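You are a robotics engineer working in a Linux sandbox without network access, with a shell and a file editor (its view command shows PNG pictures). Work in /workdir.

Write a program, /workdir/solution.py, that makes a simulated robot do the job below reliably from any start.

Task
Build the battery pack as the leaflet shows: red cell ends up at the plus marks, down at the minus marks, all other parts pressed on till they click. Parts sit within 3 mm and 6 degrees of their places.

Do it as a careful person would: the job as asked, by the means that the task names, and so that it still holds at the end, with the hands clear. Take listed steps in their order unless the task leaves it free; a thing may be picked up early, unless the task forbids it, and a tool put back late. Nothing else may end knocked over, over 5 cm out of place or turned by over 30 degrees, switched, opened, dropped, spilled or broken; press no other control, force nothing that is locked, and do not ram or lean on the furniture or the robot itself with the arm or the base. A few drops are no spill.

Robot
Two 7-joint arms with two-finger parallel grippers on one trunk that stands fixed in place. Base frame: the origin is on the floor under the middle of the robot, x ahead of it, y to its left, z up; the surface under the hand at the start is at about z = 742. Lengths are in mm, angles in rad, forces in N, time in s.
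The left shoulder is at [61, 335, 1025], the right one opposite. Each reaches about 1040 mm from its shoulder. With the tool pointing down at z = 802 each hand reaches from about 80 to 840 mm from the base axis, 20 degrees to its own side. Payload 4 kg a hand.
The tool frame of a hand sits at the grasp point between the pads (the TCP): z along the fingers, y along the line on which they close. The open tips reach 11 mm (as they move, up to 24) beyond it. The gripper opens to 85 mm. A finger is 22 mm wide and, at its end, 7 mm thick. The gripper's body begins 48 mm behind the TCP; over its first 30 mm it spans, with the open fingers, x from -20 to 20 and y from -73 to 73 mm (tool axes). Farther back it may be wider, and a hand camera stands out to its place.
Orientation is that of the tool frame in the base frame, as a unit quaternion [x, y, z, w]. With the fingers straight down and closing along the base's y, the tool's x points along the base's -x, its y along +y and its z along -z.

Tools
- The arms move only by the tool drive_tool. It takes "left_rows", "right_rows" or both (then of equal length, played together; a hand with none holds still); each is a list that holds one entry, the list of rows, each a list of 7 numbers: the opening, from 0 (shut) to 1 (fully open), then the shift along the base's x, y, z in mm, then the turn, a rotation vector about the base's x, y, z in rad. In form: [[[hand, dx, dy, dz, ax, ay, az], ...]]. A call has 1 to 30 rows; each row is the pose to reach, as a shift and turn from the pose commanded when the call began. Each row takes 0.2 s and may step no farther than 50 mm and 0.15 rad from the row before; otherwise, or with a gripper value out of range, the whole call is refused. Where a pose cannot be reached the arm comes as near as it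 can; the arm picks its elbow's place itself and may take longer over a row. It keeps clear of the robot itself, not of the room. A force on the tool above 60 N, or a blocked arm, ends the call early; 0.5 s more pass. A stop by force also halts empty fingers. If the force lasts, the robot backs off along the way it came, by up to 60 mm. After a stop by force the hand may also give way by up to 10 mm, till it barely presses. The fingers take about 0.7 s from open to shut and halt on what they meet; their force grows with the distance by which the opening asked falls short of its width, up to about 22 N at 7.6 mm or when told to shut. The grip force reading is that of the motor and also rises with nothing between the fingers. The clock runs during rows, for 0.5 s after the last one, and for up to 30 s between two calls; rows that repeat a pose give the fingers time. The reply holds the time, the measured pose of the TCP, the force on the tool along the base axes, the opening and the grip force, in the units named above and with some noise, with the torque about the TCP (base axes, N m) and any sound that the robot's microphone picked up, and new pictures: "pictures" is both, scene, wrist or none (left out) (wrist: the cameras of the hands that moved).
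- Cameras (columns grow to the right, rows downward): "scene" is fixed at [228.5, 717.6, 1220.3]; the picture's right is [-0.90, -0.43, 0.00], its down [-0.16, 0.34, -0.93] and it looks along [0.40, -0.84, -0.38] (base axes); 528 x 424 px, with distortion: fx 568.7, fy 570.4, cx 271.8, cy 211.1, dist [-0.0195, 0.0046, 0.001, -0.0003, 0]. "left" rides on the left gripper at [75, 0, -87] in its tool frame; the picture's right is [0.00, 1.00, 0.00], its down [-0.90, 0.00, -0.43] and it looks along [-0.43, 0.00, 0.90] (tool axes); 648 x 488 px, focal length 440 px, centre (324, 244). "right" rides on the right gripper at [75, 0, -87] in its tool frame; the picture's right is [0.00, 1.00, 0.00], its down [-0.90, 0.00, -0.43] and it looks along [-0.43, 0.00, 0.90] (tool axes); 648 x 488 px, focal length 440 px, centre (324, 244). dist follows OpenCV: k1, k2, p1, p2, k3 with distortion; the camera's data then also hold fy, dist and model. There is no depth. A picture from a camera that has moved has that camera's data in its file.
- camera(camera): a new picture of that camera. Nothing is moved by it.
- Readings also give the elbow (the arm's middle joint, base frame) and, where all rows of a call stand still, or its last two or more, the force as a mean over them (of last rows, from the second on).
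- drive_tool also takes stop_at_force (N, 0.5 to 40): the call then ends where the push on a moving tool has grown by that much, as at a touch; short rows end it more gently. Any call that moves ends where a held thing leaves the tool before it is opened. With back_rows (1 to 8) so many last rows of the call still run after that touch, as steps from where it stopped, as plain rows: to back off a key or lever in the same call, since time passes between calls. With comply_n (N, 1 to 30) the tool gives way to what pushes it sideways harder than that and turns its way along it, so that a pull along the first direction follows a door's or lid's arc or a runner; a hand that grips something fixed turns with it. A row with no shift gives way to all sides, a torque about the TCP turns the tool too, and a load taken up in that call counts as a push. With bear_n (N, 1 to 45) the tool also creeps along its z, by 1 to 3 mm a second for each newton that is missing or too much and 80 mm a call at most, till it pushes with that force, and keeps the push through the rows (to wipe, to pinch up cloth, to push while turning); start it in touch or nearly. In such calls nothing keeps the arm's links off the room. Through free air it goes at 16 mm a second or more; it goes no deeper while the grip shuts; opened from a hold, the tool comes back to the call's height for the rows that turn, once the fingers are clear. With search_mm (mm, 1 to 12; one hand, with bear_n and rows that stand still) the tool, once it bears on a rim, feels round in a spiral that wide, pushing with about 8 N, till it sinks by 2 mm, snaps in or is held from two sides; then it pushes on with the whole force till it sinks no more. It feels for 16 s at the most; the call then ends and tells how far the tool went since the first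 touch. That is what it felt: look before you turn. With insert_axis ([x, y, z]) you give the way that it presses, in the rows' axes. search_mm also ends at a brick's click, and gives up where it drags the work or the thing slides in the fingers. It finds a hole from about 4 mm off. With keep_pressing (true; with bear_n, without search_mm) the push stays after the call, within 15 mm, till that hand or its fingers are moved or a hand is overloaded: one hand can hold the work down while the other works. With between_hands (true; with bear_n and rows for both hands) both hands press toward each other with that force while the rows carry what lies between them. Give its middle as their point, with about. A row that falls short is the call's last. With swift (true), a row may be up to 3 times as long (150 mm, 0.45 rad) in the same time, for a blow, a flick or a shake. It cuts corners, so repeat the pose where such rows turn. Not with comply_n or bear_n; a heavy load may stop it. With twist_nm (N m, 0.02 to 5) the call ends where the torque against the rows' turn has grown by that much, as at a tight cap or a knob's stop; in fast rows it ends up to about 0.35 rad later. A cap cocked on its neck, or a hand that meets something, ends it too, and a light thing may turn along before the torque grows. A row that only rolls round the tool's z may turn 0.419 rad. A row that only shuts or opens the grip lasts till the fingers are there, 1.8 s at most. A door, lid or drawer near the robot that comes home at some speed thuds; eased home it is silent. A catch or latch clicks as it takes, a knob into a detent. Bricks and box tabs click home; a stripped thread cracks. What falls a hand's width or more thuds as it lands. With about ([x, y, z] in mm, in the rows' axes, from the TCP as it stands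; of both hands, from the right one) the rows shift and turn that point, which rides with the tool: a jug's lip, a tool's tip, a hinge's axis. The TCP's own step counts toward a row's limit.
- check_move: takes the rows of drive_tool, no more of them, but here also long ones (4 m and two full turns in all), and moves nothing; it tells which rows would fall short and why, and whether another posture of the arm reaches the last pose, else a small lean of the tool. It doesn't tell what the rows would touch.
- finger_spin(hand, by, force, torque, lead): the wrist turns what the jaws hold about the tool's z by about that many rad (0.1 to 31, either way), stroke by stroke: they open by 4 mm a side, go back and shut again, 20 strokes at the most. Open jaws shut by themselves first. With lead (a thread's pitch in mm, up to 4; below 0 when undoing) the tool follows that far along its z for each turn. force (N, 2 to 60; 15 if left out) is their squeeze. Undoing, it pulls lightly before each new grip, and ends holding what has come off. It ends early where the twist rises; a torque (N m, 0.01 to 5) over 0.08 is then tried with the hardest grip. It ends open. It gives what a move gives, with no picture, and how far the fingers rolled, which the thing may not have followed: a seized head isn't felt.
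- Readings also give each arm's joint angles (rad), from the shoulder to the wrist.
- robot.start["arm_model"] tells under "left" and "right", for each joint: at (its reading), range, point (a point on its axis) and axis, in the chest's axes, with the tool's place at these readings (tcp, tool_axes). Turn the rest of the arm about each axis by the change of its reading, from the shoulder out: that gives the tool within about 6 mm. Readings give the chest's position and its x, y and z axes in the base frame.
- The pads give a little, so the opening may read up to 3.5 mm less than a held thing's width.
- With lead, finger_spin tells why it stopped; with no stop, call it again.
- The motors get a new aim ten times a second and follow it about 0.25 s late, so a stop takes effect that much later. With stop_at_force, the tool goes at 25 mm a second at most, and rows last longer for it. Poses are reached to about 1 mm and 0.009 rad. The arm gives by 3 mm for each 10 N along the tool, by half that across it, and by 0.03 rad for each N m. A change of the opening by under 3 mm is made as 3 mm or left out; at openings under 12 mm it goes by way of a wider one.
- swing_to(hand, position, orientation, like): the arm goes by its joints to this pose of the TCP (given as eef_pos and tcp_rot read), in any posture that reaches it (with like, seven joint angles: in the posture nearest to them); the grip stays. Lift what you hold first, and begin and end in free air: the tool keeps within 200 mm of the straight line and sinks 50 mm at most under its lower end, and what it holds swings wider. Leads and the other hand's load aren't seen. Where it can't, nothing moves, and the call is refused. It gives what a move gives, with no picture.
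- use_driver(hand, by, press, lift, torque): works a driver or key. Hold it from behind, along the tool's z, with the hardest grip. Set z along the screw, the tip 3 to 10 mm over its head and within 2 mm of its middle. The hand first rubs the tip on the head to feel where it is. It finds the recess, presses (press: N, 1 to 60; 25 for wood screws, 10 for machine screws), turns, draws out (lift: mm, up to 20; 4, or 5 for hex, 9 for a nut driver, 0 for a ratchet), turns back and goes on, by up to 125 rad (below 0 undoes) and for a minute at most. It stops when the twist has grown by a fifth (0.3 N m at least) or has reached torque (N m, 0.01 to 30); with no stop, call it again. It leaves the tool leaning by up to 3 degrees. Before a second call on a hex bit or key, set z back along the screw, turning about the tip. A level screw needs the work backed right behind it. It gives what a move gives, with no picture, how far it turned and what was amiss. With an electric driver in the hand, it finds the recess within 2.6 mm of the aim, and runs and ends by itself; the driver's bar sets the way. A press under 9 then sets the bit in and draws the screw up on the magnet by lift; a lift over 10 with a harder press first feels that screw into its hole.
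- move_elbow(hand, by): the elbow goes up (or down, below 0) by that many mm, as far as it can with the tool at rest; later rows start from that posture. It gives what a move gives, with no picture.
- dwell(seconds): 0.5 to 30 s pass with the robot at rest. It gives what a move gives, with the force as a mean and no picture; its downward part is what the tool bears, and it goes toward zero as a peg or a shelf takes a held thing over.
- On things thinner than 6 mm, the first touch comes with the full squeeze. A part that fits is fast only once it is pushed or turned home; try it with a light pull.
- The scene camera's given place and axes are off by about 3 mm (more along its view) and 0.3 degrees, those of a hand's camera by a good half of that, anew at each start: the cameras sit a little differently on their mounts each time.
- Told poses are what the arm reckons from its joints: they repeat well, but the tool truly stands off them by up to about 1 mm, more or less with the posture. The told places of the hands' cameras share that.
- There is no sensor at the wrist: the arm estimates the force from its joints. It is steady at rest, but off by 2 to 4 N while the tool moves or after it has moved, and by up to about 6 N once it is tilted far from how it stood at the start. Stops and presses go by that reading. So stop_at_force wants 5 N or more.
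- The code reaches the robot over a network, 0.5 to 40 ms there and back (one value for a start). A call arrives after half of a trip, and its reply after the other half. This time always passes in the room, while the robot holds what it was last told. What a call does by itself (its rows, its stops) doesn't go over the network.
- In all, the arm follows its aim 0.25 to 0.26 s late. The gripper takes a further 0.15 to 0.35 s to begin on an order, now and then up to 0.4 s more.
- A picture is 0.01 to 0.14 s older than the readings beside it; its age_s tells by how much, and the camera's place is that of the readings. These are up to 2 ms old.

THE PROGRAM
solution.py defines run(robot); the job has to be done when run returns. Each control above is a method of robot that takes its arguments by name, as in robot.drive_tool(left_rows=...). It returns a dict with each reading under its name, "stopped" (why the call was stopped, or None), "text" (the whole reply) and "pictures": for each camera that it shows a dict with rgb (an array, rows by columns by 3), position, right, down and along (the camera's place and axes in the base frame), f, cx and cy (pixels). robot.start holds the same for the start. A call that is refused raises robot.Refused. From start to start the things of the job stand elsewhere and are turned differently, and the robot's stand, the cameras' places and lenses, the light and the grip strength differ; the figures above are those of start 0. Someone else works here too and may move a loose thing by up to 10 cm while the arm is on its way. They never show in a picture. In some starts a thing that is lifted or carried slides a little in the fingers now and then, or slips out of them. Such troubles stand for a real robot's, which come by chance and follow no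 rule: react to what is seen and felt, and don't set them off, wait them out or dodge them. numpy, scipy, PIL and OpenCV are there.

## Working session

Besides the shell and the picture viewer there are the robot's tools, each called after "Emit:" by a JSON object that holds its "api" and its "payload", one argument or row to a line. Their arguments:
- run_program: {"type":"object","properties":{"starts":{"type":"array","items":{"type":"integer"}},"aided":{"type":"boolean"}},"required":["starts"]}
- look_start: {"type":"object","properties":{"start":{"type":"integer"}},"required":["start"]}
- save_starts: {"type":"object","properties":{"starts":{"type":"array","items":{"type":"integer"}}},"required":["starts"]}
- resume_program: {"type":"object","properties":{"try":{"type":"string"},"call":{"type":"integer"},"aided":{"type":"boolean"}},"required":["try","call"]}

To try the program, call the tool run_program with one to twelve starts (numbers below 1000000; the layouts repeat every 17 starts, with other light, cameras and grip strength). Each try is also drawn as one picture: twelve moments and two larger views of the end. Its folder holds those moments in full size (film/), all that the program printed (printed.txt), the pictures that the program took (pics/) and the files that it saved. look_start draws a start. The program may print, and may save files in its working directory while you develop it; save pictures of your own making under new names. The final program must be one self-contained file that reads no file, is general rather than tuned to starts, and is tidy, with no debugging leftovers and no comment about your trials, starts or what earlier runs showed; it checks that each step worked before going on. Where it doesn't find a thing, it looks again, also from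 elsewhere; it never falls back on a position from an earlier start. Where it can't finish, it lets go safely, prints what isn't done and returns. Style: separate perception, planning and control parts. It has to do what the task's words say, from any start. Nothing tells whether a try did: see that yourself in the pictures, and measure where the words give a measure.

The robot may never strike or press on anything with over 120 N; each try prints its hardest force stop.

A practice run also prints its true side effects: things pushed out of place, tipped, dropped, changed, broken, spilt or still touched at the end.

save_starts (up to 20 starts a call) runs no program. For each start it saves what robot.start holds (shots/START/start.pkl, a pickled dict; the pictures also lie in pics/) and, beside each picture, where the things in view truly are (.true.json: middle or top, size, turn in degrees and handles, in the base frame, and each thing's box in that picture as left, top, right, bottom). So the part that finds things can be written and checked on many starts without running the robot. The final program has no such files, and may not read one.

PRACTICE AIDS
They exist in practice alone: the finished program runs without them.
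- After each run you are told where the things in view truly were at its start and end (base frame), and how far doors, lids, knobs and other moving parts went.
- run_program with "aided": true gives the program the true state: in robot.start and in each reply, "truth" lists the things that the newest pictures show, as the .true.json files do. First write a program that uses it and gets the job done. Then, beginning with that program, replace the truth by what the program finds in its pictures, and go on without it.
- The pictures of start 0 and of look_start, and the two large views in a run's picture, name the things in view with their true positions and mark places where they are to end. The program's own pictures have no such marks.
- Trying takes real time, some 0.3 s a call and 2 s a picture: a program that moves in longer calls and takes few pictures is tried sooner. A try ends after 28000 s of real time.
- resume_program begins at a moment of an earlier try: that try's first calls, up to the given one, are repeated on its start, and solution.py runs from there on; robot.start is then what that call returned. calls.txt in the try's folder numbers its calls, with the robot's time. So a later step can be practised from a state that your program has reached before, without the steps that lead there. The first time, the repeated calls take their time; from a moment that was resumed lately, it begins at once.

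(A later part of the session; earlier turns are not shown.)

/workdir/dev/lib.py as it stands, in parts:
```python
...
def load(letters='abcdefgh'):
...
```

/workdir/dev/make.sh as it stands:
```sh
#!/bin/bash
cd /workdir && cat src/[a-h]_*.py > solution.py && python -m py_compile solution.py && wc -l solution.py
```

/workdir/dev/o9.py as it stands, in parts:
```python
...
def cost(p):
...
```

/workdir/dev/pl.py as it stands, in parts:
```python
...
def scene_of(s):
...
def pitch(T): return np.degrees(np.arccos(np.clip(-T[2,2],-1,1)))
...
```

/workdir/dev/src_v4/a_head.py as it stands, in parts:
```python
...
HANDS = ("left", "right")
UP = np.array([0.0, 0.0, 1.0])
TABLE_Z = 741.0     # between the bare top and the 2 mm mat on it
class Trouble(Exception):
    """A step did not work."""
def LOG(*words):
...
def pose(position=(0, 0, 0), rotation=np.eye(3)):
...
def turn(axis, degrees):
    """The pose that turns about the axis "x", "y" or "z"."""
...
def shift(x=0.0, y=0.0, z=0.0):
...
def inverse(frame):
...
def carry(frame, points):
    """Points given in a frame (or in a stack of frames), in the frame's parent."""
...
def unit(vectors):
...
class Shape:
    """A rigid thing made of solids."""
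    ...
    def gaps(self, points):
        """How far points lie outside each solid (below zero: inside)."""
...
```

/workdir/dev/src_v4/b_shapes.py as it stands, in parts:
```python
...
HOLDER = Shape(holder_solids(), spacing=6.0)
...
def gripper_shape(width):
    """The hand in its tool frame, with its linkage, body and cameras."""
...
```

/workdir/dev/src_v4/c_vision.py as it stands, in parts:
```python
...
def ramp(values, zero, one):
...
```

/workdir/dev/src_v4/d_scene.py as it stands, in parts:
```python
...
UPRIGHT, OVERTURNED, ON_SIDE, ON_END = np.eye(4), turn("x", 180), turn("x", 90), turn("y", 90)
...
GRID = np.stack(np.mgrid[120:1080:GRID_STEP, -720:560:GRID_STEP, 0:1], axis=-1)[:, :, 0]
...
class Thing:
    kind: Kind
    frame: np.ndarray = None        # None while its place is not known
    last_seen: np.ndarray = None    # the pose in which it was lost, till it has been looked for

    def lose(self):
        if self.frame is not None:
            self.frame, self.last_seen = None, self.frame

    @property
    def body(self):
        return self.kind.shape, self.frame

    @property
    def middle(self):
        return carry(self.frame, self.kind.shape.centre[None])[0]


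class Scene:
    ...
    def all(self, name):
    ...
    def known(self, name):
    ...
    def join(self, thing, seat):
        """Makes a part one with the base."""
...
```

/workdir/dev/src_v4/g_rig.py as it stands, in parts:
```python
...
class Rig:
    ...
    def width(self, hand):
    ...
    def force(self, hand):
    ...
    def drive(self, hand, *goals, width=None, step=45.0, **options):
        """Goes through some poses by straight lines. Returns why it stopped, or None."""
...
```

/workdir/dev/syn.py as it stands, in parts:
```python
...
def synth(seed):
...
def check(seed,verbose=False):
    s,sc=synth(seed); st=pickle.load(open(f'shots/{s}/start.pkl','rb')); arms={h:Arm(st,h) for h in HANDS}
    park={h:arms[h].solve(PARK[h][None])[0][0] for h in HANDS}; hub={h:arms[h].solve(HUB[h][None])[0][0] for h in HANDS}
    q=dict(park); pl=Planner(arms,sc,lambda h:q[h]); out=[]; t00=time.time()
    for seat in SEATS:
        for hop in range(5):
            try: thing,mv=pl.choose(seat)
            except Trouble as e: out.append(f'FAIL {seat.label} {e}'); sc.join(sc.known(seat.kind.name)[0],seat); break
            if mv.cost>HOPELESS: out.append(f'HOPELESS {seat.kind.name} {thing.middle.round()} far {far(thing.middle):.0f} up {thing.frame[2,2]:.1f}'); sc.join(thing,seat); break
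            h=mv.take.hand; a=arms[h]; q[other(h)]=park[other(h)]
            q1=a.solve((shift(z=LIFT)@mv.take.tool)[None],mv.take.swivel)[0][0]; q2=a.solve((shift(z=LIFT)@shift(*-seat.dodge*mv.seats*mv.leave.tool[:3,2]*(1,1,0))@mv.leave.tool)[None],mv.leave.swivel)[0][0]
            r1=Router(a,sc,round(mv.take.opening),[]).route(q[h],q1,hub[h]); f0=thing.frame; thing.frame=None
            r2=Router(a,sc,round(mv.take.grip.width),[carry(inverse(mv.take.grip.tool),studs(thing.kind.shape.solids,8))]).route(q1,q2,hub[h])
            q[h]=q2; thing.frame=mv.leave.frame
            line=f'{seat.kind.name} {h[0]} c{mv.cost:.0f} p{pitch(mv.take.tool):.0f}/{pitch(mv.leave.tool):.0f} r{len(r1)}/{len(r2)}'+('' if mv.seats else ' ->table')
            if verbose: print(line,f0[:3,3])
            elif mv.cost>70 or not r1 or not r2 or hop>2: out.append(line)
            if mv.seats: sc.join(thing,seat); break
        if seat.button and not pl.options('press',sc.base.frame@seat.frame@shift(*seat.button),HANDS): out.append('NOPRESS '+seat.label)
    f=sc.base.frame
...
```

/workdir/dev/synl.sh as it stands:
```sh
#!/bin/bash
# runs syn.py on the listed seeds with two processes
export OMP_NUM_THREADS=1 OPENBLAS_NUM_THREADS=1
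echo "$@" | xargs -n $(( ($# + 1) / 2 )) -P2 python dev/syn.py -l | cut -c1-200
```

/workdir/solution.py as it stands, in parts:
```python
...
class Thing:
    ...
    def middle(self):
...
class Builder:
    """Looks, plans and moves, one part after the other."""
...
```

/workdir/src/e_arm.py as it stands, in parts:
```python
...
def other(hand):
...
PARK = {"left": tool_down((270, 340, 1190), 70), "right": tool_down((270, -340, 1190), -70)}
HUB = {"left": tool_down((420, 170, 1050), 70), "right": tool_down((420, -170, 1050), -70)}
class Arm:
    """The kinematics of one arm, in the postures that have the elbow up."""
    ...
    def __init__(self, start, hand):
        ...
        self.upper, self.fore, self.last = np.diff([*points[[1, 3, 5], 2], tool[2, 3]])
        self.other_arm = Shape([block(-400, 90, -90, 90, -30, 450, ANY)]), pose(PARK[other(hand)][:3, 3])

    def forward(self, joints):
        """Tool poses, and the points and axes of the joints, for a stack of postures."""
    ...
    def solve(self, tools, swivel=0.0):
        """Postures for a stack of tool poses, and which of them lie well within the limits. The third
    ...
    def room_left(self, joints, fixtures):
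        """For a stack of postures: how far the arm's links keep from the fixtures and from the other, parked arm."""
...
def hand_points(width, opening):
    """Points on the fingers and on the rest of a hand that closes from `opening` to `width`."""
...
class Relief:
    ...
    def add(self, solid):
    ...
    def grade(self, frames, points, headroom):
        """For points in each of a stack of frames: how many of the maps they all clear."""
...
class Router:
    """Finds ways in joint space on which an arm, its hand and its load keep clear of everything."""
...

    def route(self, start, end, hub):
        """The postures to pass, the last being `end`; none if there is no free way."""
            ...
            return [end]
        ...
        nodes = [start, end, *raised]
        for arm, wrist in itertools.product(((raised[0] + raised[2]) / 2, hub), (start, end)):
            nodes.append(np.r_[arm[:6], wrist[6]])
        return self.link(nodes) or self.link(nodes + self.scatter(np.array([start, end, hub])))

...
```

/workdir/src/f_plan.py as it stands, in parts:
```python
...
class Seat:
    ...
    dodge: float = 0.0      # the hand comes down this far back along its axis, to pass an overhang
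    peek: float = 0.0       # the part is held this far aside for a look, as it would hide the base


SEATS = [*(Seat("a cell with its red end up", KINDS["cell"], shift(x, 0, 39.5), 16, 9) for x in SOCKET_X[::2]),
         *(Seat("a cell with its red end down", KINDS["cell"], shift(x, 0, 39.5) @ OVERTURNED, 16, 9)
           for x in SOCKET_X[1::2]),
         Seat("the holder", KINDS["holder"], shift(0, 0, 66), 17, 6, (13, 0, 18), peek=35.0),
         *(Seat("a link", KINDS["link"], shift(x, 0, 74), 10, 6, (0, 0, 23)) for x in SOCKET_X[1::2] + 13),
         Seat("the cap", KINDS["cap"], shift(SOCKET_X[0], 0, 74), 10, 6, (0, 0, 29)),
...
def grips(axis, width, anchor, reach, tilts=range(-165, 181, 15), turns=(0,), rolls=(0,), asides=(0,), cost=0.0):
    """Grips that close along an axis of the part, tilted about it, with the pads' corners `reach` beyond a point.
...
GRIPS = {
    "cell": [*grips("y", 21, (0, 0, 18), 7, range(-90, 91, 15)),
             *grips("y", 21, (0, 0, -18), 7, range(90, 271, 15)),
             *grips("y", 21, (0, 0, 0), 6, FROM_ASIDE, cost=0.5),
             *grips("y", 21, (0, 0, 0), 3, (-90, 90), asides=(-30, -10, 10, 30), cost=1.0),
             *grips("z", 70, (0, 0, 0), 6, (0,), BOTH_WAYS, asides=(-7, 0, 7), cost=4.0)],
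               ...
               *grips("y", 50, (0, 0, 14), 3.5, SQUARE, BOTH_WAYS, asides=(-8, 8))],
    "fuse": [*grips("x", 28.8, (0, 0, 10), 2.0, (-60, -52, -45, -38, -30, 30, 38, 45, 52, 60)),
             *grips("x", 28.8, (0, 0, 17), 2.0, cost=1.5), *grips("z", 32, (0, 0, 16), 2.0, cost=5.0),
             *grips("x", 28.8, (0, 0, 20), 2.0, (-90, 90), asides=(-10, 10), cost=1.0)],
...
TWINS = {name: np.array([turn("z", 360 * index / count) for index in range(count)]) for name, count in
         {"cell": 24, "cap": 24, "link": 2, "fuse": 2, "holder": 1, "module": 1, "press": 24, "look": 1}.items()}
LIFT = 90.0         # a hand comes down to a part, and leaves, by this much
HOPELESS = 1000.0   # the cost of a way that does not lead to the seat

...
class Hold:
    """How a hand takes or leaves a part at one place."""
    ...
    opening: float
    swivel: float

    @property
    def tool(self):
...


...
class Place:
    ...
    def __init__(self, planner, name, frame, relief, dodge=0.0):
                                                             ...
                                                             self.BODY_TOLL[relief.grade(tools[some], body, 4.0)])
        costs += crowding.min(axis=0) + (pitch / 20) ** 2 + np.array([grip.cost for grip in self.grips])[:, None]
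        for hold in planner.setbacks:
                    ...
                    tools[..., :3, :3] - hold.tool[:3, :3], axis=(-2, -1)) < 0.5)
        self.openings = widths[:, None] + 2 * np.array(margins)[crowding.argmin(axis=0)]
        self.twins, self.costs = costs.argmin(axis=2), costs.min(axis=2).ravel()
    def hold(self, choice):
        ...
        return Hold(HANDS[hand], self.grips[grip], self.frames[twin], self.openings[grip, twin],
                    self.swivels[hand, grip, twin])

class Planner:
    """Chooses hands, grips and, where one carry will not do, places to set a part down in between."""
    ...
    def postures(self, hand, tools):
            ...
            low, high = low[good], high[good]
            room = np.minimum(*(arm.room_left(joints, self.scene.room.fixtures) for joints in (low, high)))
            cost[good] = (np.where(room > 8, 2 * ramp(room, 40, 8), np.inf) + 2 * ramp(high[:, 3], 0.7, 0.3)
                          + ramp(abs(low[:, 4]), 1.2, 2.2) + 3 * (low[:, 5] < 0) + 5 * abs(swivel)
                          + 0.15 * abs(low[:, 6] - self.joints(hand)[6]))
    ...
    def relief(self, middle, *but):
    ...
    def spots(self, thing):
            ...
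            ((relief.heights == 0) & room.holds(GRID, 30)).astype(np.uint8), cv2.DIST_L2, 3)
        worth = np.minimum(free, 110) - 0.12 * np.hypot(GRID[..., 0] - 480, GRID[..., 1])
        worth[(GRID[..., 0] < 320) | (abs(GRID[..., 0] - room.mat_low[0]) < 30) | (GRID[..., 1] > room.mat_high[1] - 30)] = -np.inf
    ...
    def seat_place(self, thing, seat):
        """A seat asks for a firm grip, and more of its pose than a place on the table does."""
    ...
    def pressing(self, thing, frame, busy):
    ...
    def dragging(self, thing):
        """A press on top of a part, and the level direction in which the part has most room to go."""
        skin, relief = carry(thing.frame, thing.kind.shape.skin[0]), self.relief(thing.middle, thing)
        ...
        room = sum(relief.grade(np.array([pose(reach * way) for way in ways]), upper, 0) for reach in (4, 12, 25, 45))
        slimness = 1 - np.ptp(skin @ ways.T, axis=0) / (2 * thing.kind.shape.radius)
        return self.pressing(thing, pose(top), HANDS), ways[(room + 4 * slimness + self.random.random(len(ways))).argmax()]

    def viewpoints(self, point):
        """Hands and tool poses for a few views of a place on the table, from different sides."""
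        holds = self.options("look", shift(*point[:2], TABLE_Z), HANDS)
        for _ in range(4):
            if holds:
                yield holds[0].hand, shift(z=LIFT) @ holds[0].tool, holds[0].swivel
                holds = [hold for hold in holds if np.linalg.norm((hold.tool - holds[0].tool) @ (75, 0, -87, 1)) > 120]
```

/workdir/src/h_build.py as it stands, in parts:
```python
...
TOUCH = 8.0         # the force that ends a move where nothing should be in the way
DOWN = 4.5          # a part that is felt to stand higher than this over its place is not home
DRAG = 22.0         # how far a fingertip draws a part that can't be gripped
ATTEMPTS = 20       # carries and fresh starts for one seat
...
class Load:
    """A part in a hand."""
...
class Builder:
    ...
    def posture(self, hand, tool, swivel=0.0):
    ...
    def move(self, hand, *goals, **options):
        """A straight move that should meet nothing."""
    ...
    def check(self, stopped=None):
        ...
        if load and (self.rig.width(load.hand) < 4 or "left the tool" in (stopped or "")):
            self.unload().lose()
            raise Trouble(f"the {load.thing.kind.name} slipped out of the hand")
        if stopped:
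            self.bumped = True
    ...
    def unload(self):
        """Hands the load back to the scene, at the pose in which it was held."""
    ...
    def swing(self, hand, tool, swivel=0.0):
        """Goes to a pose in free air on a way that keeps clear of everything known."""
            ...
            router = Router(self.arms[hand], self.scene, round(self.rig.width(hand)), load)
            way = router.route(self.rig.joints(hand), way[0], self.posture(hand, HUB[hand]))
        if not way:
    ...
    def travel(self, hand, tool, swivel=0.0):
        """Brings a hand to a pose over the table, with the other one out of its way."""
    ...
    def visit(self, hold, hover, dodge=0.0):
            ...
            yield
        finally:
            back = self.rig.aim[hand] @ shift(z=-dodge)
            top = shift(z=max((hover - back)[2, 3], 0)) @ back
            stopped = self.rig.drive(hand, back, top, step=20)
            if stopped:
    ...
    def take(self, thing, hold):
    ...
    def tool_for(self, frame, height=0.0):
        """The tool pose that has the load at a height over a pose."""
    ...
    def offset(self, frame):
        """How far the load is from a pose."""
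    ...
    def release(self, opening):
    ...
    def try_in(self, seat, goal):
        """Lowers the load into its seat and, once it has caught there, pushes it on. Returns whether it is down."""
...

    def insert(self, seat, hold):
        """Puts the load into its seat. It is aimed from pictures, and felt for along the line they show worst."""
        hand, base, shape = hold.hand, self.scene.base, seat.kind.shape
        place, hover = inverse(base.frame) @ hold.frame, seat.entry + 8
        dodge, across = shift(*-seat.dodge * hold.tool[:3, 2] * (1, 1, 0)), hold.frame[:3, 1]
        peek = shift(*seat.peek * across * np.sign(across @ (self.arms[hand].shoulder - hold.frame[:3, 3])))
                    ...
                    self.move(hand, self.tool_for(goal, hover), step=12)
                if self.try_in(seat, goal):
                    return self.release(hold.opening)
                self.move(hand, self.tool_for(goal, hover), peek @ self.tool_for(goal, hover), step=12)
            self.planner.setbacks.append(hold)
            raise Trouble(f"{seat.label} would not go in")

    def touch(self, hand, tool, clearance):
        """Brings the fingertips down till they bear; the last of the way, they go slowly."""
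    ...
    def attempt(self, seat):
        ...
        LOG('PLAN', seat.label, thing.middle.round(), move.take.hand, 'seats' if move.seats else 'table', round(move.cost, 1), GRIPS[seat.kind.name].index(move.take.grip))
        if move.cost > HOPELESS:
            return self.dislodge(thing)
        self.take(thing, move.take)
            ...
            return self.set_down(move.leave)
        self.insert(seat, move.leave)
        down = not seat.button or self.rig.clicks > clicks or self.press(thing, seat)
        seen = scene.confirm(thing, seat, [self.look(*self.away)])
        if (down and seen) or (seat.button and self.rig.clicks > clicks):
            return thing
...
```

```bash
cd /workdir && cat > dev/syn3.py <<'EOF'
"""why a fuse seat / pick is infeasible: python dev/syn3.py seat|pick seeds"""
from syn import *
mode=sys.argv[1]
for seed in map(int,sys.argv[2:]):
    s,sc=synth(seed); st=pickle.load(open(f'shots/{s}/start.pkl','rb')); arms={h:Arm(st,h) for h in HANDS}
    q={h:arms[h].solve(PARK[h][None])[0][0] for h in HANDS}; pl=Planner(arms,sc,lambda h:q[h])
    for seat in SEATS[:-1]: sc.join(sc.known(seat.kind.name)[0],seat)
    seat=SEATS[-1]; th=sc.all('fuse')[0]; f=sc.base.frame@seat.frame if mode=='seat' else th.frame
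    print('==',seed,f[:3,3].round(),'wall',sc.room.low[1],'leaf',sc.room.fixtures[2][1][:2,3].round())
    rel=pl.relief(f[:3,3],th); a=arms['right']
    for gi,g in enumerate(GRIPS['fuse']):
      for tw in TWINS['fuse']:
        T=f@tw@g.tool; T[:2,3]-=(mode=='seat')*seat.dodge*T[:2,2]
        if pitch(T)>62 or (mode=='seat' and gi>9) or (mode=='pick' and not 20<pitch(T)<50) or gi>57: continue
        fi,bo=hand_points(g.width,g.width+6); gr=(int(rel.grade(T[None],fi,1.5)[0]),int(rel.grade(T[None],bo,4.0)[0]))
        lo,ok=a.solve(T[None]); hi,ok2=a.solve((shift(z=90)@T)[None])
        if T[0,2]>0 or mode=='seat': print(gi,'z',T[:3,2].round(2),'cam','up' if T[2,0]>0 else 'dn',gr,ok[0],ok2[0],lo[0,[1,3,4,5,6]],hi[0,[3,5]],'room',a.room_left(np.vstack([lo,hi]),sc.room.fixtures).round())
EOF
python dev/syn3.py seat 106 | cut -c1-150; python dev/syn3.py pick 45 | cut -c1-150
```

```text
== 106 [ 545. -335.  748.] wall -543.0 leaf [945. -60.]
0 z [-0.86 -0.1  -0.5 ] cam dn (4, 0) False False [1.7  0.   0.11 2.49 0.13] [0.  2.6] room [ 85. 119.]
0 z [ 0.86  0.1  -0.5 ] cam dn (4, 0) False False [ 1.26  2.64 -2.83  1.77  0.24] [2.73 1.47] room [39. 58.]
1 z [-0.78 -0.09 -0.62] cam dn (4, 5) False False [1.65 0.   0.09 2.4  0.12] [0.   2.51] room [ 98. 137.]
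1 z [ 0.78  0.09 -0.62] cam dn (4, 5) False False [ 1.03  2.62 -2.89  1.4   0.15] [2.64 1.01] room [64. 86.]
2 z [-0.7  -0.08 -0.71] cam dn (3, 5) False False [1.61 0.   0.08 2.32 0.12] [0.   2.44] room [110. 145.]
2 z [ 0.7   0.09 -0.71] cam dn (3, 5) False False [ 0.86  2.55 -2.92  1.04  0.08] [2.53 0.66] room [ 83. 103.]
3 z [-0.61 -0.07 -0.79] cam dn (2, 5) True False [1.33 0.58 0.05 1.9  0.09] [0.53 2.06] room [143. 143.]
3 z [ 0.61  0.08 -0.79] cam dn (1, 5) False False [ 0.73  2.45 -2.91  0.7   0.01] [2.41 0.35] room [ 98. 112.]
4 z [-0.5  -0.05 -0.87] cam dn (0, 3) True True [1.15 0.9  0.04 1.61 0.09] [0.84 1.78] room [140. 140.]
4 z [ 0.5   0.06 -0.87] cam dn (0, 3) False False [ 0.66  2.32 -2.83  0.36 -0.11] [2.26 0.11] room [109. 118.]
5 z [ 0.5   0.06 -0.87] cam up (0, 3) True False [ 0.66  2.32  0.31 -0.36 -0.11] [2.26 0.11] room [109. 118.]
5 z [-0.5  -0.05 -0.87] cam up (0, 3) False False [ 1.15  0.9   0.04  1.61 -3.05] [0.84 1.78] room [140. 140.]
6 z [ 0.61  0.08 -0.79] cam up (1, 5) False True [ 0.73  2.45 -2.91  0.7  -3.13] [ 2.41 -0.35] room [ 98. 112.]
6 z [-0.61 -0.07 -0.79] cam up (2, 5) False False [ 1.33  0.58  0.05  1.9  -3.05] [0.53 2.06] room [143. 143.]
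7 z [ 0.7   0.09 -0.71] cam up (3, 5) False False [ 0.86  2.55 -2.92  1.04 -3.06] [2.53 0.66] room [ 83. 103.]
7 z [-0.7  -0.08 -0.71] cam up (3, 5) False False [ 1.61  0.    0.08  2.32 -3.02] [0.   2.44] room [110. 145.]
8 z [ 0.78  0.09 -0.62] cam up (4, 5) False False [ 1.03  2.62 -2.89  1.4  -3.  ] [2.64 1.01] room [64. 86.]
8 z [-0.78 -0.09 -0.62] cam up (4, 5) False False [ 1.65  0.    0.09  2.4  -3.02] [0.   2.51] room [ 98. 137.]
9 z [ 0.86  0.1  -0.5 ] cam up (4, 5) False False [ 1.26  2.64 -2.83  1.77 -2.9 ] [2.73 1.47] room [39. 58.]
9 z [-0.86 -0.1  -0.5 ] cam up (4, 5) False False [ 1.7   0.    0.11  2.49 -3.01] [0.  2.6] room [ 85. 119.]
== 45 [ 855. -369.  746.] wall -595.0 leaf [905. -75.]
0 z [ 0.39 -0.25 -0.88] cam up (5, 0) True True [ 1.15  0.94  0.45  0.7  -0.95] [0.89 0.86] room [151. 193.]
1 z [ 0.49 -0.32 -0.81] cam up (5, 0) True True [ 1.11  1.12  0.81  0.55 -1.32] [1.09 0.67] room [171. 213.]
2 z [ 0.57 -0.37 -0.73] cam up (5, 0) True True [ 1.11  1.24  1.22  0.5  -1.75] [1.23 0.57] room [185. 226.]
7 z [ 0.57 -0.37 -0.73] cam dn (5, 0) True True [1.11 1.24 1.22 0.5  1.39] [1.23 0.57] room [185. 226.]
8 z [ 0.49 -0.32 -0.81] cam dn (5, 0) True True [1.11 1.12 0.81 0.55 1.83] [1.09 0.67] room [171. 213.]
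9 z [ 0.39 -0.25 -0.88] cam dn (5, 0) True True [1.15 0.94 0.45 0.7  2.19] [0.89 0.86] room [151. 193.]
17 z [ 0.39 -0.25 -0.88] cam up (5, 0) True True [ 1.13  0.98  0.47  0.69 -0.97] [0.92 0.84] room [157. 199.]
18 z [ 0.57 -0.37 -0.73] cam up (5, 0) True True [ 1.1   1.27  1.25  0.5  -1.79] [1.26 0.57] room [190. 227.]
24 z [ 0.57 -0.37 -0.73] cam dn (5, 0) True True [1.1  1.27 1.25 0.5  1.35] [1.26 0.57] room [190. 227.]
25 z [ 0.39 -0.25 -0.88] cam dn (5, 0) True True [1.13 0.98 0.47 0.69 2.17] [0.92 0.84] room [157. 199.]
36 z [ 0.36  0.61 -0.71] cam dn (5, 5) True True [ 1.36  0.62 -0.86  1.15 -1.45] [0.61 1.24] room [-32. -32.]
37 z [ 0.25  0.44 -0.87] cam dn (5, 5) True False [ 1.39  0.39 -0.53  1.26 -1.76] [0.27 1.42] room [27. 27.]
48 z [ 0.36  0.61 -0.71] cam dn (5, 5) True True [ 1.36  0.62 -0.86  1.15 -1.45] [0.61 1.24] room [-32. -32.]
49 z [ 0.25  0.44 -0.87] cam dn (5, 5) True False [ 1.39  0.39 -0.53  1.26 -1.76] [0.27 1.42] room [27. 27.]
```

```bash
cd /workdir && cat > dev/syn4.py <<'EOF'
from syn import *
s,sc=synth(11); st=pickle.load(open(f'shots/{s}/start.pkl','rb')); arms={h:Arm(st,h) for h in HANDS}
q={h:arms[h].solve(PARK[h][None])[0][0] for h in HANDS}; pl=Planner(arms,sc,lambda h:q[h])
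print('park joints',q['right'],'\n',arms['right'].forward(q['right'][None])[1][0].round())
for seat in SEATS[:-1]: sc.join(sc.known(seat.kind.name)[0],seat)
seat=SEATS[-1]; th=sc.all('fuse')[0]; goal=pl.seat_place(th,seat); n=len(GRIPS['fuse'])
print([(HANDS[i//n][0],int(i%n),int(goal.costs[i])) for i in np.flatnonzero(np.isfinite(goal.costs))])
hold=goal.hold(goal.costs[:n].argmin()); a=arms['left']
T=shift(z=LIFT)@shift(*-seat.dodge*hold.tool[:3,2]*(1,1,0))@hold.tool; q2=a.solve(T[None],hold.swivel)[0][0]; hub=a.solve(HUB['left'][None])[0][0]
print(hold.swivel,q2,hub); P=a.forward(q2[None])[1][0]; print(P.round())
R=Router(a,sc,29,[])
for t in np.linspace(0,1,11):
    j=(q2+t*(hub-q2))[None]; F,P,_=a.forward(j)
    M=np.stack([(1-sh)*P[:,i]+sh*P[:,k] for i,k,sh,_ in a.LINK_BALLS],1)
    print(round(t,1),F[0,:3,3].round(),R.relief.grade(F,R.points,14.0),(a.other_arm[0].gaps(carry(inverse(a.other_arm[1]),M))[0,:,0]-[b[3] for b in a.LINK_BALLS]).round())
EOF
python dev/syn4.py
```

```text
park joints [-0.05 -0.23 -0.    1.59 -0.    1.78  1.97] 
 [[  60. -330.  896.]
 [  60. -336. 1025.]
 [  11. -339. 1229.]
 [ -37. -331. 1434.]
 [ 167. -335. 1478.]
 [ 270. -340. 1500.]
 [ 270. -340. 1332.]]
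[('l', 1, 17), ('l', 8, 18), ('l', 9, 19), ('l', 25, 22), ('r', 6, 23)]
0.0 [1.23 1.25 0.   0.64 0.98 1.11 1.51] [ 0.41  0.21  0.    1.6  -0.    1.32  1.5 ]
[[  60.  330.  896.]
 [  65.  332. 1025.]
 [ 137.  145. 1090.]
 [ 197.  -46. 1156.]
 [ 257. -235. 1091.]
 [ 290. -329. 1057.]
 [ 422. -330.  954.]]
0.0 [ 534. -330.  867.] [4] [333. 129.  56.  15.  41.]
0.1 [ 562. -270.  890.] [4] [347. 156.  85.  -9.  -2.]
0.2 [ 581. -209.  912.] [4] [363. 188. 120.  30. -43.]
0.3 [ 589. -147.  934.] [4] [381. 224. 160.  73. -11.]
0.4 [587. -87. 954.] [4] [400. 262. 203. 121.  34.]
0.5 [576. -29. 973.] [4] [420. 302. 247. 170.  89.]
0.6 [557.  23. 992.] [4] [440. 341. 292. 221. 145.]
0.7 [ 530.   71. 1008.] [4] [459. 380. 337. 272. 202.]
0.8 [ 497.  111. 1024.] [4] [477. 415. 379. 320. 257.]
0.9 [ 460.  144. 1038.] [4] [493. 447. 417. 366. 309.]
1.0 [ 420.  170. 1050.] [4] [507. 474. 451. 408. 358.]
```

```bash
cd /workdir && python - <<'EOF'
p='/workdir/src/e_arm.py'; s=open(p).read()
s=s.replace('''        self.other_arm = Shape(''','''        self.hub = self.solve(HUB[hand][None])[0][0]
        self.other_arm = Shape(''')
s=s.replace("def route(self, start, end, hub):","def route(self, start, end):").replace("(raised[0] + raised[2]) / 2, hub)","(raised[0] + raised[2]) / 2, self.arm.hub)").replace("np.array([start, end, hub])","np.array([start, end, self.arm.hub])")
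open(p,'w').write(s)
p='/workdir/src/h_build.py'; s=open(p).read()
s=s.replace("way[0], self.posture(hand, HUB[hand]))","way[0])")
open(p,'w').write(s)
p='/workdir/src/f_plan.py'; s=open(p).read()
s=s.replace('''            room = np.minimum(*(arm.room_left(joints, self.scene.room.fixtures) for joints in (low, high)))
            cost[good] = (np.where(room > 8, 2 * ramp(room, 40, 8), np.inf) + 2 * ramp(high[:, 3], 0.7, 0.3)
''','''            *there, on_the_way = (arm.room_left(joints, self.scene.room.fixtures)
                                  for joints in (low, high, 0.8 * high + 0.2 * arm.hub))
            room = np.minimum(*there)
            cost[good] = (np.where(room > 8, 2 * ramp(room, 40, 8), np.inf) + 25 * (on_the_way < 5)
                          + 2 * ramp(high[:, 3], 0.7, 0.3)
''')
s=s.replace('''2.0, (-60, -52, -45, -38, -30, 30, 38, 45, 52, 60)),
''','''2.0, (-60, -52, -45, 45, 52, 60)),
             *grips("x", 28.8, (0, 0, 10), 0.8, (-41.5, 41.5)), *grips("x", 28.8, (0, 0, 10), -0.5, (-38, 38)),
''')
open(p,'w').write(s)
for f in ('pl','syn'):
    p=f'/workdir/dev/{f}.py'; s=open(p).read()
    s=s.replace(",hub[h])",")")
    open(p,'w').write(s)
p='/workdir/dev/syn.py'; s=open(p).read()
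s=s.replace("""            if verbose: print(line""","""            for r,qq,w in((r1,q1,mv.take.opening),(r2,q2,mv.take.grip.width)):
                if not r: R=Router(a,sc,round(w),[]); line+=f' [g{R.relief.grade(a.forward(qq[None])[0],R.points,14.0)} room{a.room_left(qq[None],R.fixtures).round()} at {a.forward(qq[None])[0][0,:3,3].round()} {qq[:3]}]'
            if verbose: print(line""")
open(p,'w').write(s)
EOF
time dev/synl.sh 5 6 7 11 24 78 87 94 103 106 112 97
```

```text
== 5 6 base(518,-168,128) FAIL the fuse no hand can get at its place
== 87 15 base(518,-86,-28) cell r c20 p45/45 r0/3 [g[4] room[15.] at [476. 147. 856.] [ 1.15  1.34 -0.  ]]
== 6 13 base(492,-11,137) fuse r c59 p45/45 r0/2 ->table [g[1] room[80.] at [ 857. -380.  857.] [0.18 1.   0.6 ]]
== 94 7 base(569,-210,91) 
== 103 34 base(419,-34,-127) 
== 7 53 base(619,-171,88) 
== 106 17 base(528,-186,97) FAIL the fuse no hand can get at its place
== 11 6 base(572,-180,90) 
== 112 10 base(560,-213,84) fuse r c89 p2/2 r2/1 ->table; fuse l c71 p36/52 r1/0 [g[4] room[13.] at [ 507. -358.  867.] [1.27 1.24 0.  ]]
== 24 6 base(472,-156,92) 
== 78 23 base(493,-109,114) 
== 97 24 base(473,-25,-121) 
real	1m51.350s
user	3m37.217s
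sys	0m0.731s
```

```bash
cd /workdir && python - <<'EOF'
p='/workdir/src/d_scene.py'; s=open(p).read()
s=s.replace('''    last_seen: np.ndarray = None    # the pose in which it was lost, till it has been looked for
''','''    last_seen: np.ndarray = None    # the pose in which it was lost, till it has been looked for
    tumbled: bool = False           # it has fallen or been pushed about, and may have turned over
''')
open(p,'w').write(s)

p='/workdir/src/f_plan.py'; s=open(p).read()
s=s.replace('''    peek: float = 0.0       # the part is held this far aside for a look, as it would hide the base
''','''    peek: float = 0.0       # the part is held this far aside for a look, as it would hide the base
    twin_face: object = None    # the half turn after which the part looks the same but does not latch
''')
s=s.replace('''17, 6, (13, 0, 18), peek=35.0),''','''17, 6, (13, 0, 18), peek=35.0,
              twin_face=shift(z=18) @ OVERTURNED),''')
s=s.replace('''    swivel: float

    @property''','''    swivel: float = 0.0
    failures: int = 0       # how often it has been tried in vain

    @property''')
old=s[s.index("        costs += crowding.min(axis=0)"):s.index("        self.openings = ")]
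new='''        self.failures = np.zeros(costs.shape, int)
        for hold in planner.setbacks:
            if hold.grip in self.grips and np.linalg.norm((hold.frame - frame)[:3, 3]) < 25:
                self.failures[HANDS.index(hold.hand)] += np.linalg.norm(
                    (tools - hold.tool)[..., :3, :3], axis=(-2, -1)) < 0.5
        costs += crowding.min(axis=0) + (pitch / 20) ** 2 + 8 * self.failures + [[grip.cost] for grip in self.grips]
'''
s=s.replace(old,new)
s=s.replace("self.swivels[hand, grip, twin])","self.swivels[hand, grip, twin], self.failures[hand, grip, twin])")
old=s[s.index("        slimness = "):s.index("    def viewpoints(")]
new='''        slimness = 1 - np.ptp(skin @ ways.T, axis=0) / (2 * thing.kind.shape.radius)
        inward = ways @ unit((MIDDLE - thing.middle) * (1, 1, 0))
        worth = room + 4 * slimness + 3 * inward + self.random.random(len(ways))
        return self.pressing(thing, pose(top), HANDS), ways[worth.argmax()]

    def handover(self, load, half_turn):
        """The holds of both hands with which a part is passed on in mid air, to be held by its other face."""
        facing = pose(MIDDLE + 320 * UP) @ turn("x", -90 if load.hand == "left" else 90)
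        square = [grip for grip in GRIPS[load.thing.kind.name]
                  if grip.tool[2, 2] < -0.99 and 60 < abs((grip.tool - load.grip.tool)[0, 3]) < 90]
        for spin, grip in itertools.product(range(0, 360, 45), square):
            frame = facing @ turn("z", spin)
            holds = (Hold(load.hand, load.grip, frame, grip.width + 30),
                     Hold(other(load.hand), grip, frame @ half_turn, grip.width + 30))
            ways = [self.arms[hold.hand].solve(np.array([hold.tool, hold.tool @ shift(z=-LIFT)])) for hold in holds]
            if all(reached.all() and np.ptp(joints, axis=0).max() < 0.8 for joints, reached in ways):
                return holds
        raise Trouble(f"the {load.thing.kind.name} can't be passed to the other hand")

'''
s=s.replace(old,new)
s=s.replace('''HOPELESS = 1000.0 ''','''MIDDLE = np.array([480.0, 0.0, TABLE_Z])    # where both hands work with ease
HOPELESS = 1000.0 ''')
s=s.replace("0.12 * np.hypot(GRID[..., 0] - 480, GRID[..., 1])","0.12 * np.linalg.norm((GRID - MIDDLE)[..., :2], axis=-1)")
s=s.replace('''"""A press on top of a part, and the level direction in which the part has most room to go."""''','''"""A press on top of a part, and the level direction that leads the part into the open."""''')
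open(p,'w').write(s)

p='/workdir/src/h_build.py'; s=open(p).read()
s=s.replace('''            self.unload().lose()
''','''            self.unload().lose()
            load.thing.tumbled = True
''')
s=s.replace("DRAG = 22.0 ","DRAG = 30.0 ")
s=s.replace('''        """Puts the load into its seat. It is aimed from pictures, and felt for along the line they show worst."""
        hand, base, shape = hold.hand, self.scene.base, seat.kind.shape
''','''        """Puts the load into its seat. It is aimed from pictures, and felt for along the line they show worst.
        A part that turns out to be upside down stays in the hand."""
        hand, base, shape, clicks = hold.hand, self.scene.base, seat.kind.shape, self.rig.clicks
''')
s=s.replace('''                if self.try_in(seat, goal):
                    return self.release(hold.opening)
''','''                if self.try_in(seat, goal):
                    doubtful = seat.twin_face is not None and self.load.thing.tumbled and self.rig.clicks == clicks
                    if not (doubtful and self.comes_off(goal, seat.entry)):
                        self.release(hold.opening)
                    return
''')
s=s.replace('''    def insert(self, seat, hold):''','''    def comes_off(self, goal, height):
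        """Pulls lightly on the load in its seat. One that has latched stays there."""
        hand, start = self.load.hand, self.rig.aim[self.load.hand]
        self.move(hand, shift(z=1.5) @ start)
        LOG('eased', self.offset(goal).round(1), self.rig.force(hand))
        fast = self.rig.drive(hand, self.tool_for(goal, height), step=1.0, stop_at_force=5)
        LOG('pulled', fast, self.offset(goal).round(1), self.rig.force(hand))
        if fast:
            self.move(hand, start)
        return not fast

    def insert(self, seat, hold):''')
s=s.replace('''    def touch(self, hand, tool, clearance):''','''    def turn_over(self, half_turn):
        """Passes the load to the other hand, which takes it by its other face."""
        given, taken = self.planner.handover(self.load, half_turn)
        self.travel(given.hand, self.tool_for(given.frame))
        tool = self.rig.tool(given.hand) @ self.load.frame @ half_turn @ taken.grip.tool
        self.away.add(taken.hand)
        self.swing(taken.hand, tool @ shift(z=-LIFT))
        self.move(taken.hand, width=taken.opening)
        if not self.rig.drive(taken.hand, tool, stop_at_force=TOUCH):
            self.rig.drive(taken.hand, width=0)
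        LOG('handover', self.rig.width(taken.hand), self.rig.force(taken.hand), self.rig.force(given.hand))
        if abs(self.rig.width(taken.hand) - taken.grip.width) < 4:
            frame = inverse(taken.grip.tool)
            self.load = Load(self.load.thing, taken.hand, taken.grip, frame, frame)
        idle = other(self.load.hand)
        self.move(idle, width=taken.opening)
        self.move(idle, self.rig.aim[idle] @ shift(z=-LIFT), step=20)

    def touch(self, hand, tool, clearance):''')
s=s.replace('''        finally:
            thing.lose()
''','''        finally:
            thing.lose()
            thing.tumbled = True
''')
s=s.replace("        if move.cost > HOPELESS:\n","        if move.cost > HOPELESS or move.take.failures > 1:\n")
s=s.replace('''        self.insert(seat, move.leave)
''','''        self.insert(seat, move.leave)
        if self.load:
            return self.turn_over(seat.twin_face)
''')
open(p,'w').write(s)
EOF
cat > dev/ho.py <<'EOF'
"""handover feasibility and the clearance of the free hand's swings from the holder"""
from pl import *
s=0; sc=scene_of(s); st=pickle.load(open(f'shots/{s}/start.pkl','rb')); arms={h:Arm(st,h) for h in HANDS}
park={h:arms[h].solve(PARK[h][None])[0][0] for h in HANDS}; pl=Planner(arms,sc,lambda h:park[h]); seat=SEATS[7]; th=sc.all('holder')[0]
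pts=np.vstack(hand_points(61,61)); bad=0; worst=1e9; spins={}
for h in HANDS:
  for g in GRIPS['holder']:
    if not g.firm: continue
    try: a,b=pl.handover(Load(th,h,g,inverse(g.tool),None),seat.twin_face)
    except Trouble: bad+=1; continue
    for x,y in((a,b),(b,a)):
        q=arms[x.hand].solve((x.tool@shift(z=-LIFT))[None])[0][0]; F=arms[x.hand].forward(np.linspace(q,park[x.hand],30))[0]
        P=carry(F,pts).reshape(-1,3)
        d=min(HOLDER.gaps(carry(inverse(a.frame),P)).min(),gripper_shape(31).gaps(carry(inverse(y.tool),P)).min()); worst=min(worst,d)
    d=gripper_shape(31).gaps(carry(inverse(a.tool)@b.tool,pts)).min()
    k=(h,tuple(a.frame[:3,0].round(1)),round(d)); spins[k]=spins.get(k,0)+1
print(bad,worst,spins)
EOF
python dev/ho.py | sed 's/np.float64//g'
```

```text
40 18.68641194358773 {('left', ((0.7), (0.0), (-0.7)), 38): 2, ('left', ((1.0), (0.0), (0.0)), 43): 6, ('left', ((1.0), (0.0), (0.0)), 48): 10, ('left', ((1.0), (0.0), (0.0)), 47): 4, ('left', ((-0.7), (-0.0), (0.7)), 45): 4, ('left', ((1.0), (0.0), (0.0)), 52): 4, ('left', ((1.0), (0.0), (0.0)), 50): 4, ('left', ((-0.7), (-0.0), (0.7)), 42): 2, ('left', ((-0.7), (-0.0), (0.7)), 31): 2, ('left', ((0.7), (0.0), (-0.7)), 31): 2, ('left', ((0.7), (0.0), (-0.7)), 42): 2, ('left', ((0.7), (0.0), (-0.7)), 45): 2, ('left', ((0.7), (0.0), (-0.7)), 47): 2, ('left', ((-0.7), (0.0), (-0.7)), 38): 2, ('left', ((1.0), (0.0), (0.0)), 38): 2, ('right', ((-0.7), (-0.0), (-0.7)), 38): 2, ('right', ((1.0), (0.0), (0.0)), 43): 6, ('right', ((1.0), (0.0), (0.0)), 48): 10, ('right', ((1.0), (0.0), (0.0)), 47): 4, ('right', ((0.7), (0.0), (0.7)), 45): 4, ('right', ((1.0), (0.0), (0.0)), 52): 4, ('right', ((1.0), (0.0), (0.0)), 50): 4, ('right', ((0.7), (0.0), (0.7)), 42): 2, ('right', ((0.7), (0.0), (0.7)), 31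): 2, ('right', ((-0.7), (-0.0), (-0.7)), 31): 2, ('right', ((-0.7), (-0.0), (-0.7)), 42): 2, ('right', ((-0.7), (-0.0), (-0.7)), 45): 2, ('right', ((0.7), (0.0), (0.7)), 47): 2, ('right', ((0.7), (0.0), (0.7)), 38): 2, ('right', ((1.0), (0.0), (0.0)), 38): 2}
```

```bash
cd /workdir && python - <<'EOF'
p='/workdir/src/f_plan.py'; s=open(p).read()
s=s.replace('''        facing = pose(MIDDLE + 320 * UP) @ turn("x", -90 if load.hand == "left" else 90)
''','''        facing = turn("x", -90 if load.hand == "left" else 90)
''').replace('''        for spin, grip in itertools.product(range(0, 360, 45), square):
            frame = facing @ turn("z", spin)
''','''        for yaw, spin, grip in itertools.product((0, -25, 25), range(0, 360, 45), square):
            frame = pose(MIDDLE + 320 * UP) @ turn("z", yaw) @ facing @ turn("z", spin)
''')
open(p,'w').write(s)
p='/workdir/dev/ho.py'; s=open(p).read()
s=s.replace("except Trouble: bad+=1; continue","except Trouble: bad+=1; print(h,g.tool[:3,2].round(2),g.tool[:3,0].round(2),g.tool[0,3].round()); continue").replace("print(bad,worst,spins)","print(bad,worst,min(k[2] for k in spins))")
open(p,'w').write(s)
EOF
python dev/ho.py | head -24
```

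```text
left [ 0.71  0.   -0.71] [-0.71  0.   -0.71] -16.0
left [ 0.71  0.   -0.71] [0.71 0.   0.71] -16.0
left [-0.71  0.   -0.71] [-0.71  0.    0.71] 16.0
left [-0.71  0.   -0.71] [ 0.71  0.   -0.71] 16.0
left [ 0.71  0.   -0.71] [-0.71  0.   -0.71] -56.0
left [ 0.71  0.   -0.71] [0.71 0.   0.71] -56.0
left [ 0.5   0.   -0.87] [-0.87  0.   -0.5 ] -51.0
left [ 0.5   0.   -0.87] [0.87 0.   0.5 ] -51.0
left [-0.5   0.   -0.87] [-0.87  0.    0.5 ] 51.0
left [-0.5   0.   -0.87] [ 0.87  0.   -0.5 ] 51.0
left [-0.71  0.   -0.71] [-0.71  0.    0.71] 56.0
left [-0.71  0.   -0.71] [ 0.71  0.   -0.71] 56.0
left [ 0.71  0.   -0.71] [-0.71  0.   -0.71] -91.0
left [ 0.71  0.   -0.71] [0.71 0.   0.71] -91.0
left [-0.71  0.   -0.71] [-0.71  0.    0.71] -59.0
left [-0.71  0.   -0.71] [ 0.71  0.   -0.71] -59.0
left [ 0.71  0.   -0.71] [-0.71  0.   -0.71] 59.0
left [ 0.71  0.   -0.71] [0.71 0.   0.71] 59.0
left [-0.71  0.   -0.71] [-0.71  0.    0.71] 91.0
left [-0.71  0.   -0.71] [ 0.71  0.   -0.71] 91.0
right [ 0.71  0.   -0.71] [-0.71  0.   -0.71] -16.0
right [ 0.71  0.   -0.71] [0.71 0.   0.71] -16.0
right [-0.71  0.   -0.71] [-0.71  0.    0.71] 16.0
right [-0.71  0.   -0.71] [ 0.71  0.   -0.71] 16.0
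```

```bash
cd /workdir && python - <<'EOF'
p='/workdir/src/f_plan.py'; s=open(p).read()
old=s[s.index('        facing = turn("x", -90 if'):s.index("            holds = (Hold(load.hand")]
new='''        facing = pose(MIDDLE + 320 * UP) @ turn("x", -90 if load.hand == "left" else 90)
        square = [grip for grip in GRIPS[load.thing.kind.name]
                  if grip.tool[2, 2] < -0.99 and abs((grip.tool - load.grip.tool)[0, 3]) > 55]
        for grip, spin in itertools.product(square, range(0, 360, 45)):
            frame = facing @ turn("z", spin)
'''
s=s.replace(old,new)
open(p,'w').write(s)
EOF
python dev/ho.py | tail -3
cat > dev/force.py <<'EOF'
"""python dev/force.py: appends to solution.py a practice-only hook that exercises the turn-over and the drag"""
open('/workdir/solution.py','a').write('''

_insert, _choose = Builder.insert, Planner.choose
_DONE = set()
def insert(self, seat, hold):
    mode = int(abs(self.rig.robot.start["left_eef_pos"][0]) * 10) % 2
    if seat.twin_face is not None and 'flip' not in _DONE:
        _DONE.add('flip')
        self.load.thing.tumbled = True
        LOG('TROUBLE (made) holder turned over')
        self.turn_over(seat.twin_face)
        raise Trouble('made')
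    _insert(self, seat, hold)
    if seat.twin_face is not None and not self.load:
        pass
_release = Builder.release
def release(self, opening):
    if self.load.thing.kind.name == 'holder' and self.rig.tool(self.load.hand)[2, 3] > 800:
        LOG('TROUBLE (made) pull on latched holder', self.comes_off(self.rig.tool(self.load.hand) @ self.load.frame, 8))
    _release(self, opening)
def choose(self, seat):
    thing, move = _choose(self, seat)
    key = seat.kind.name, abs(thing.frame[2, 2]) > 0.9
    in_rack = seat.kind.name == 'cell' and thing.middle[2] > 779.5
    if key not in _DONE and not in_rack and seat.kind.name != 'holder':
        _DONE.add(key)
        LOG('TROUBLE (made) drag', key, thing.middle.round())
        move.cost = 2 * HOPELESS
    return thing, move
Builder.insert, Planner.choose, Builder.release = insert, choose, release
''')
EOF
dev/make.sh; python dev/force.py
```

```text
0 12.54334350027646 23
2035 solution.py
```

Emit:
{"api": "run_program", "payload": {
  "starts": [34,36],
  "aided": true
}}

```text
start 34: the program ran to its end; ended at 1033 s after 451 calls; force stops 0; side effects: none; picture: runs/042_start34/film.png
truly, at the start (base frame, mm): battery pack base middle [569.0, -111.0, 783.0], turned -89.0 degrees; teal battery cell middle [371.0, 68.0, 775.0], turned 99.0 degrees; teal battery cell middle [494.0, 126.0, 777.0], turned 106.0 degrees; teal battery cell middle [593.0, 167.0, 781.0], turned -90.0 degrees; teal battery cell middle [633.0, 167.0, 781.0], turned -90.0 degrees; teal battery cell middle [533.0, 215.0, 781.0], turned -90.0 degrees; teal battery cell middle [573.0, 215.0, 781.0], turned -90.0 degrees; teal battery cell middle [716.0, 278.0, 777.0], turned -76.0 degrees; upper cell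 holder middle [688.0, 10.0, 751.0], turned -89.0 degrees; blue cell link middle [718.0, -418.0, 753.0], turned 19.0 degrees; blue cell link middle [382.0, -297.0, 751.0], turned 46.0 degrees; blue cell link middle [490.0, -195.0, 753.0], turned 97.0 degrees; red terminal cap middle [688.0, -322.0, 756.0], turned 62.0 degrees; green protection module middle [408.0, -89.0, 750.0], turned 169.0 degrees; orange blade fuse middle [617.0, -342.0, 747.0], turned -160.0 degrees; cell rack middle [573.0, 191.0, 752.0], turned 0.0 degrees
truly, at the end (base frame, mm): battery pack base middle [569.0, -113.0, 783.0], turned -89.0 degrees; teal battery cell middle [571.0, -189.0, 782.0], turned 96.0 degrees; teal battery cell middle [568.0, -86.0, 782.0], turned 91.0 degrees; teal battery cell middle [569.0, -59.0, 782.0], turned -57.0 degrees; teal battery cell middle [570.0, -137.0, 782.0], turned -148.0 degrees; teal battery cell middle [570.0, -163.0, 782.0], turned -144.0 degrees; teal battery cell middle [570.0, -112.0, 782.0], turned -141.0 degrees; teal battery cell middle [568.0, -33.0, 782.0], turned -89.0 degrees; upper cell holder middle [569.0, -112.0, 818.0], turned -89.0 degrees; blue cell link middle [570.0, -177.0, 829.0], turned 91.0 degrees; blue cell link middle [569.0, -73.0, 829.0], turned 91.0 degrees; blue cell link middle [569.0, -125.0, 829.0], turned 91.0 degrees; red terminal cap middle [568.0, -34.0, 832.0], turned -171.0 degrees; green protection module middle [572.0, -270.0, 763.0], turned -89.0 degrees; orange blade fuse middle [567.0, 38.0, 766.0], turned 91.0 degrees
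The battery pack is built.

start 36: the program ran to its end; ended at 1004 s after 435 calls; force stops 0; side effects: none; picture: runs/042_start36/film.png
truly, at the start (base frame, mm): battery pack base middle [672.0, -180.0, 783.0], turned -90.0 degrees; teal battery cell middle [587.0, -87.0, 777.0], turned 118.0 degrees; teal battery cell middle [648.0, 78.0, 781.0], turned -88.0 degrees; teal battery cell middle [687.0, 79.0, 781.0], turned -88.0 degrees; teal battery cell middle [757.0, 35.0, 777.0], turned -149.0 degrees; teal battery cell middle [626.0, 125.0, 781.0], turned -88.0 degrees; teal battery cell middle [666.0, 126.0, 781.0], turned -88.0 degrees; teal battery cell middle [802.0, 103.0, 777.0], turned -14.0 degrees; upper cell holder middle [773.0, -130.0, 751.0], turned -81.0 degrees; blue cell link middle [449.0, -233.0, 751.0], turned 109.0 degrees; blue cell link middle [509.0, -109.0, 751.0], turned -17.0 degrees; blue cell link middle [590.0, -354.0, 753.0], turned 135.0 degrees; red terminal cap middle [595.0, -138.0, 756.0], turned -54.0 degrees; green protection module middle [698.0, -442.0, 752.0], turned 123.0 degrees; orange blade fuse middle [617.0, -443.0, 747.0], turned -55.0 degrees; white spacer bar middle [633.0, 236.0, 754.0], turned -93.0 degrees
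truly, at the end (base frame, mm): battery pack base middle [671.0, -182.0, 783.0], turned -90.0 degrees; teal battery cell middle [671.0, -259.0, 782.0], turned 145.0 degrees; teal battery cell middle [672.0, -103.0, 782.0], turned -29.0 degrees; teal battery cell middle [672.0, -129.0, 782.0], turned -54.0 degrees; teal battery cell middle [672.0, -155.0, 782.0], turned -101.0 degrees; teal battery cell middle [672.0, -180.0, 782.0], turned 179.0 degrees; teal battery cell middle [671.0, -232.0, 782.0], turned 152.0 degrees; teal battery cell middle [671.0, -207.0, 782.0], turned -61.0 degrees; upper cell holder middle [671.0, -181.0, 818.0], turned -90.0 degrees; blue cell link middle [671.0, -194.0, 829.0], turned 89.0 degrees; blue cell link middle [671.0, -246.0, 829.0], turned -90.0 degrees; blue cell link middle [672.0, -142.0, 829.0], turned -90.0 degrees; red terminal cap middle [672.0, -103.0, 832.0], turned 120.0 degrees; green protection module middle [671.0, -339.0, 763.0], turned -90.0 degrees; orange blade fuse middle [672.0, -31.0, 766.0], turned 90.0 degrees
The battery pack is built.
```

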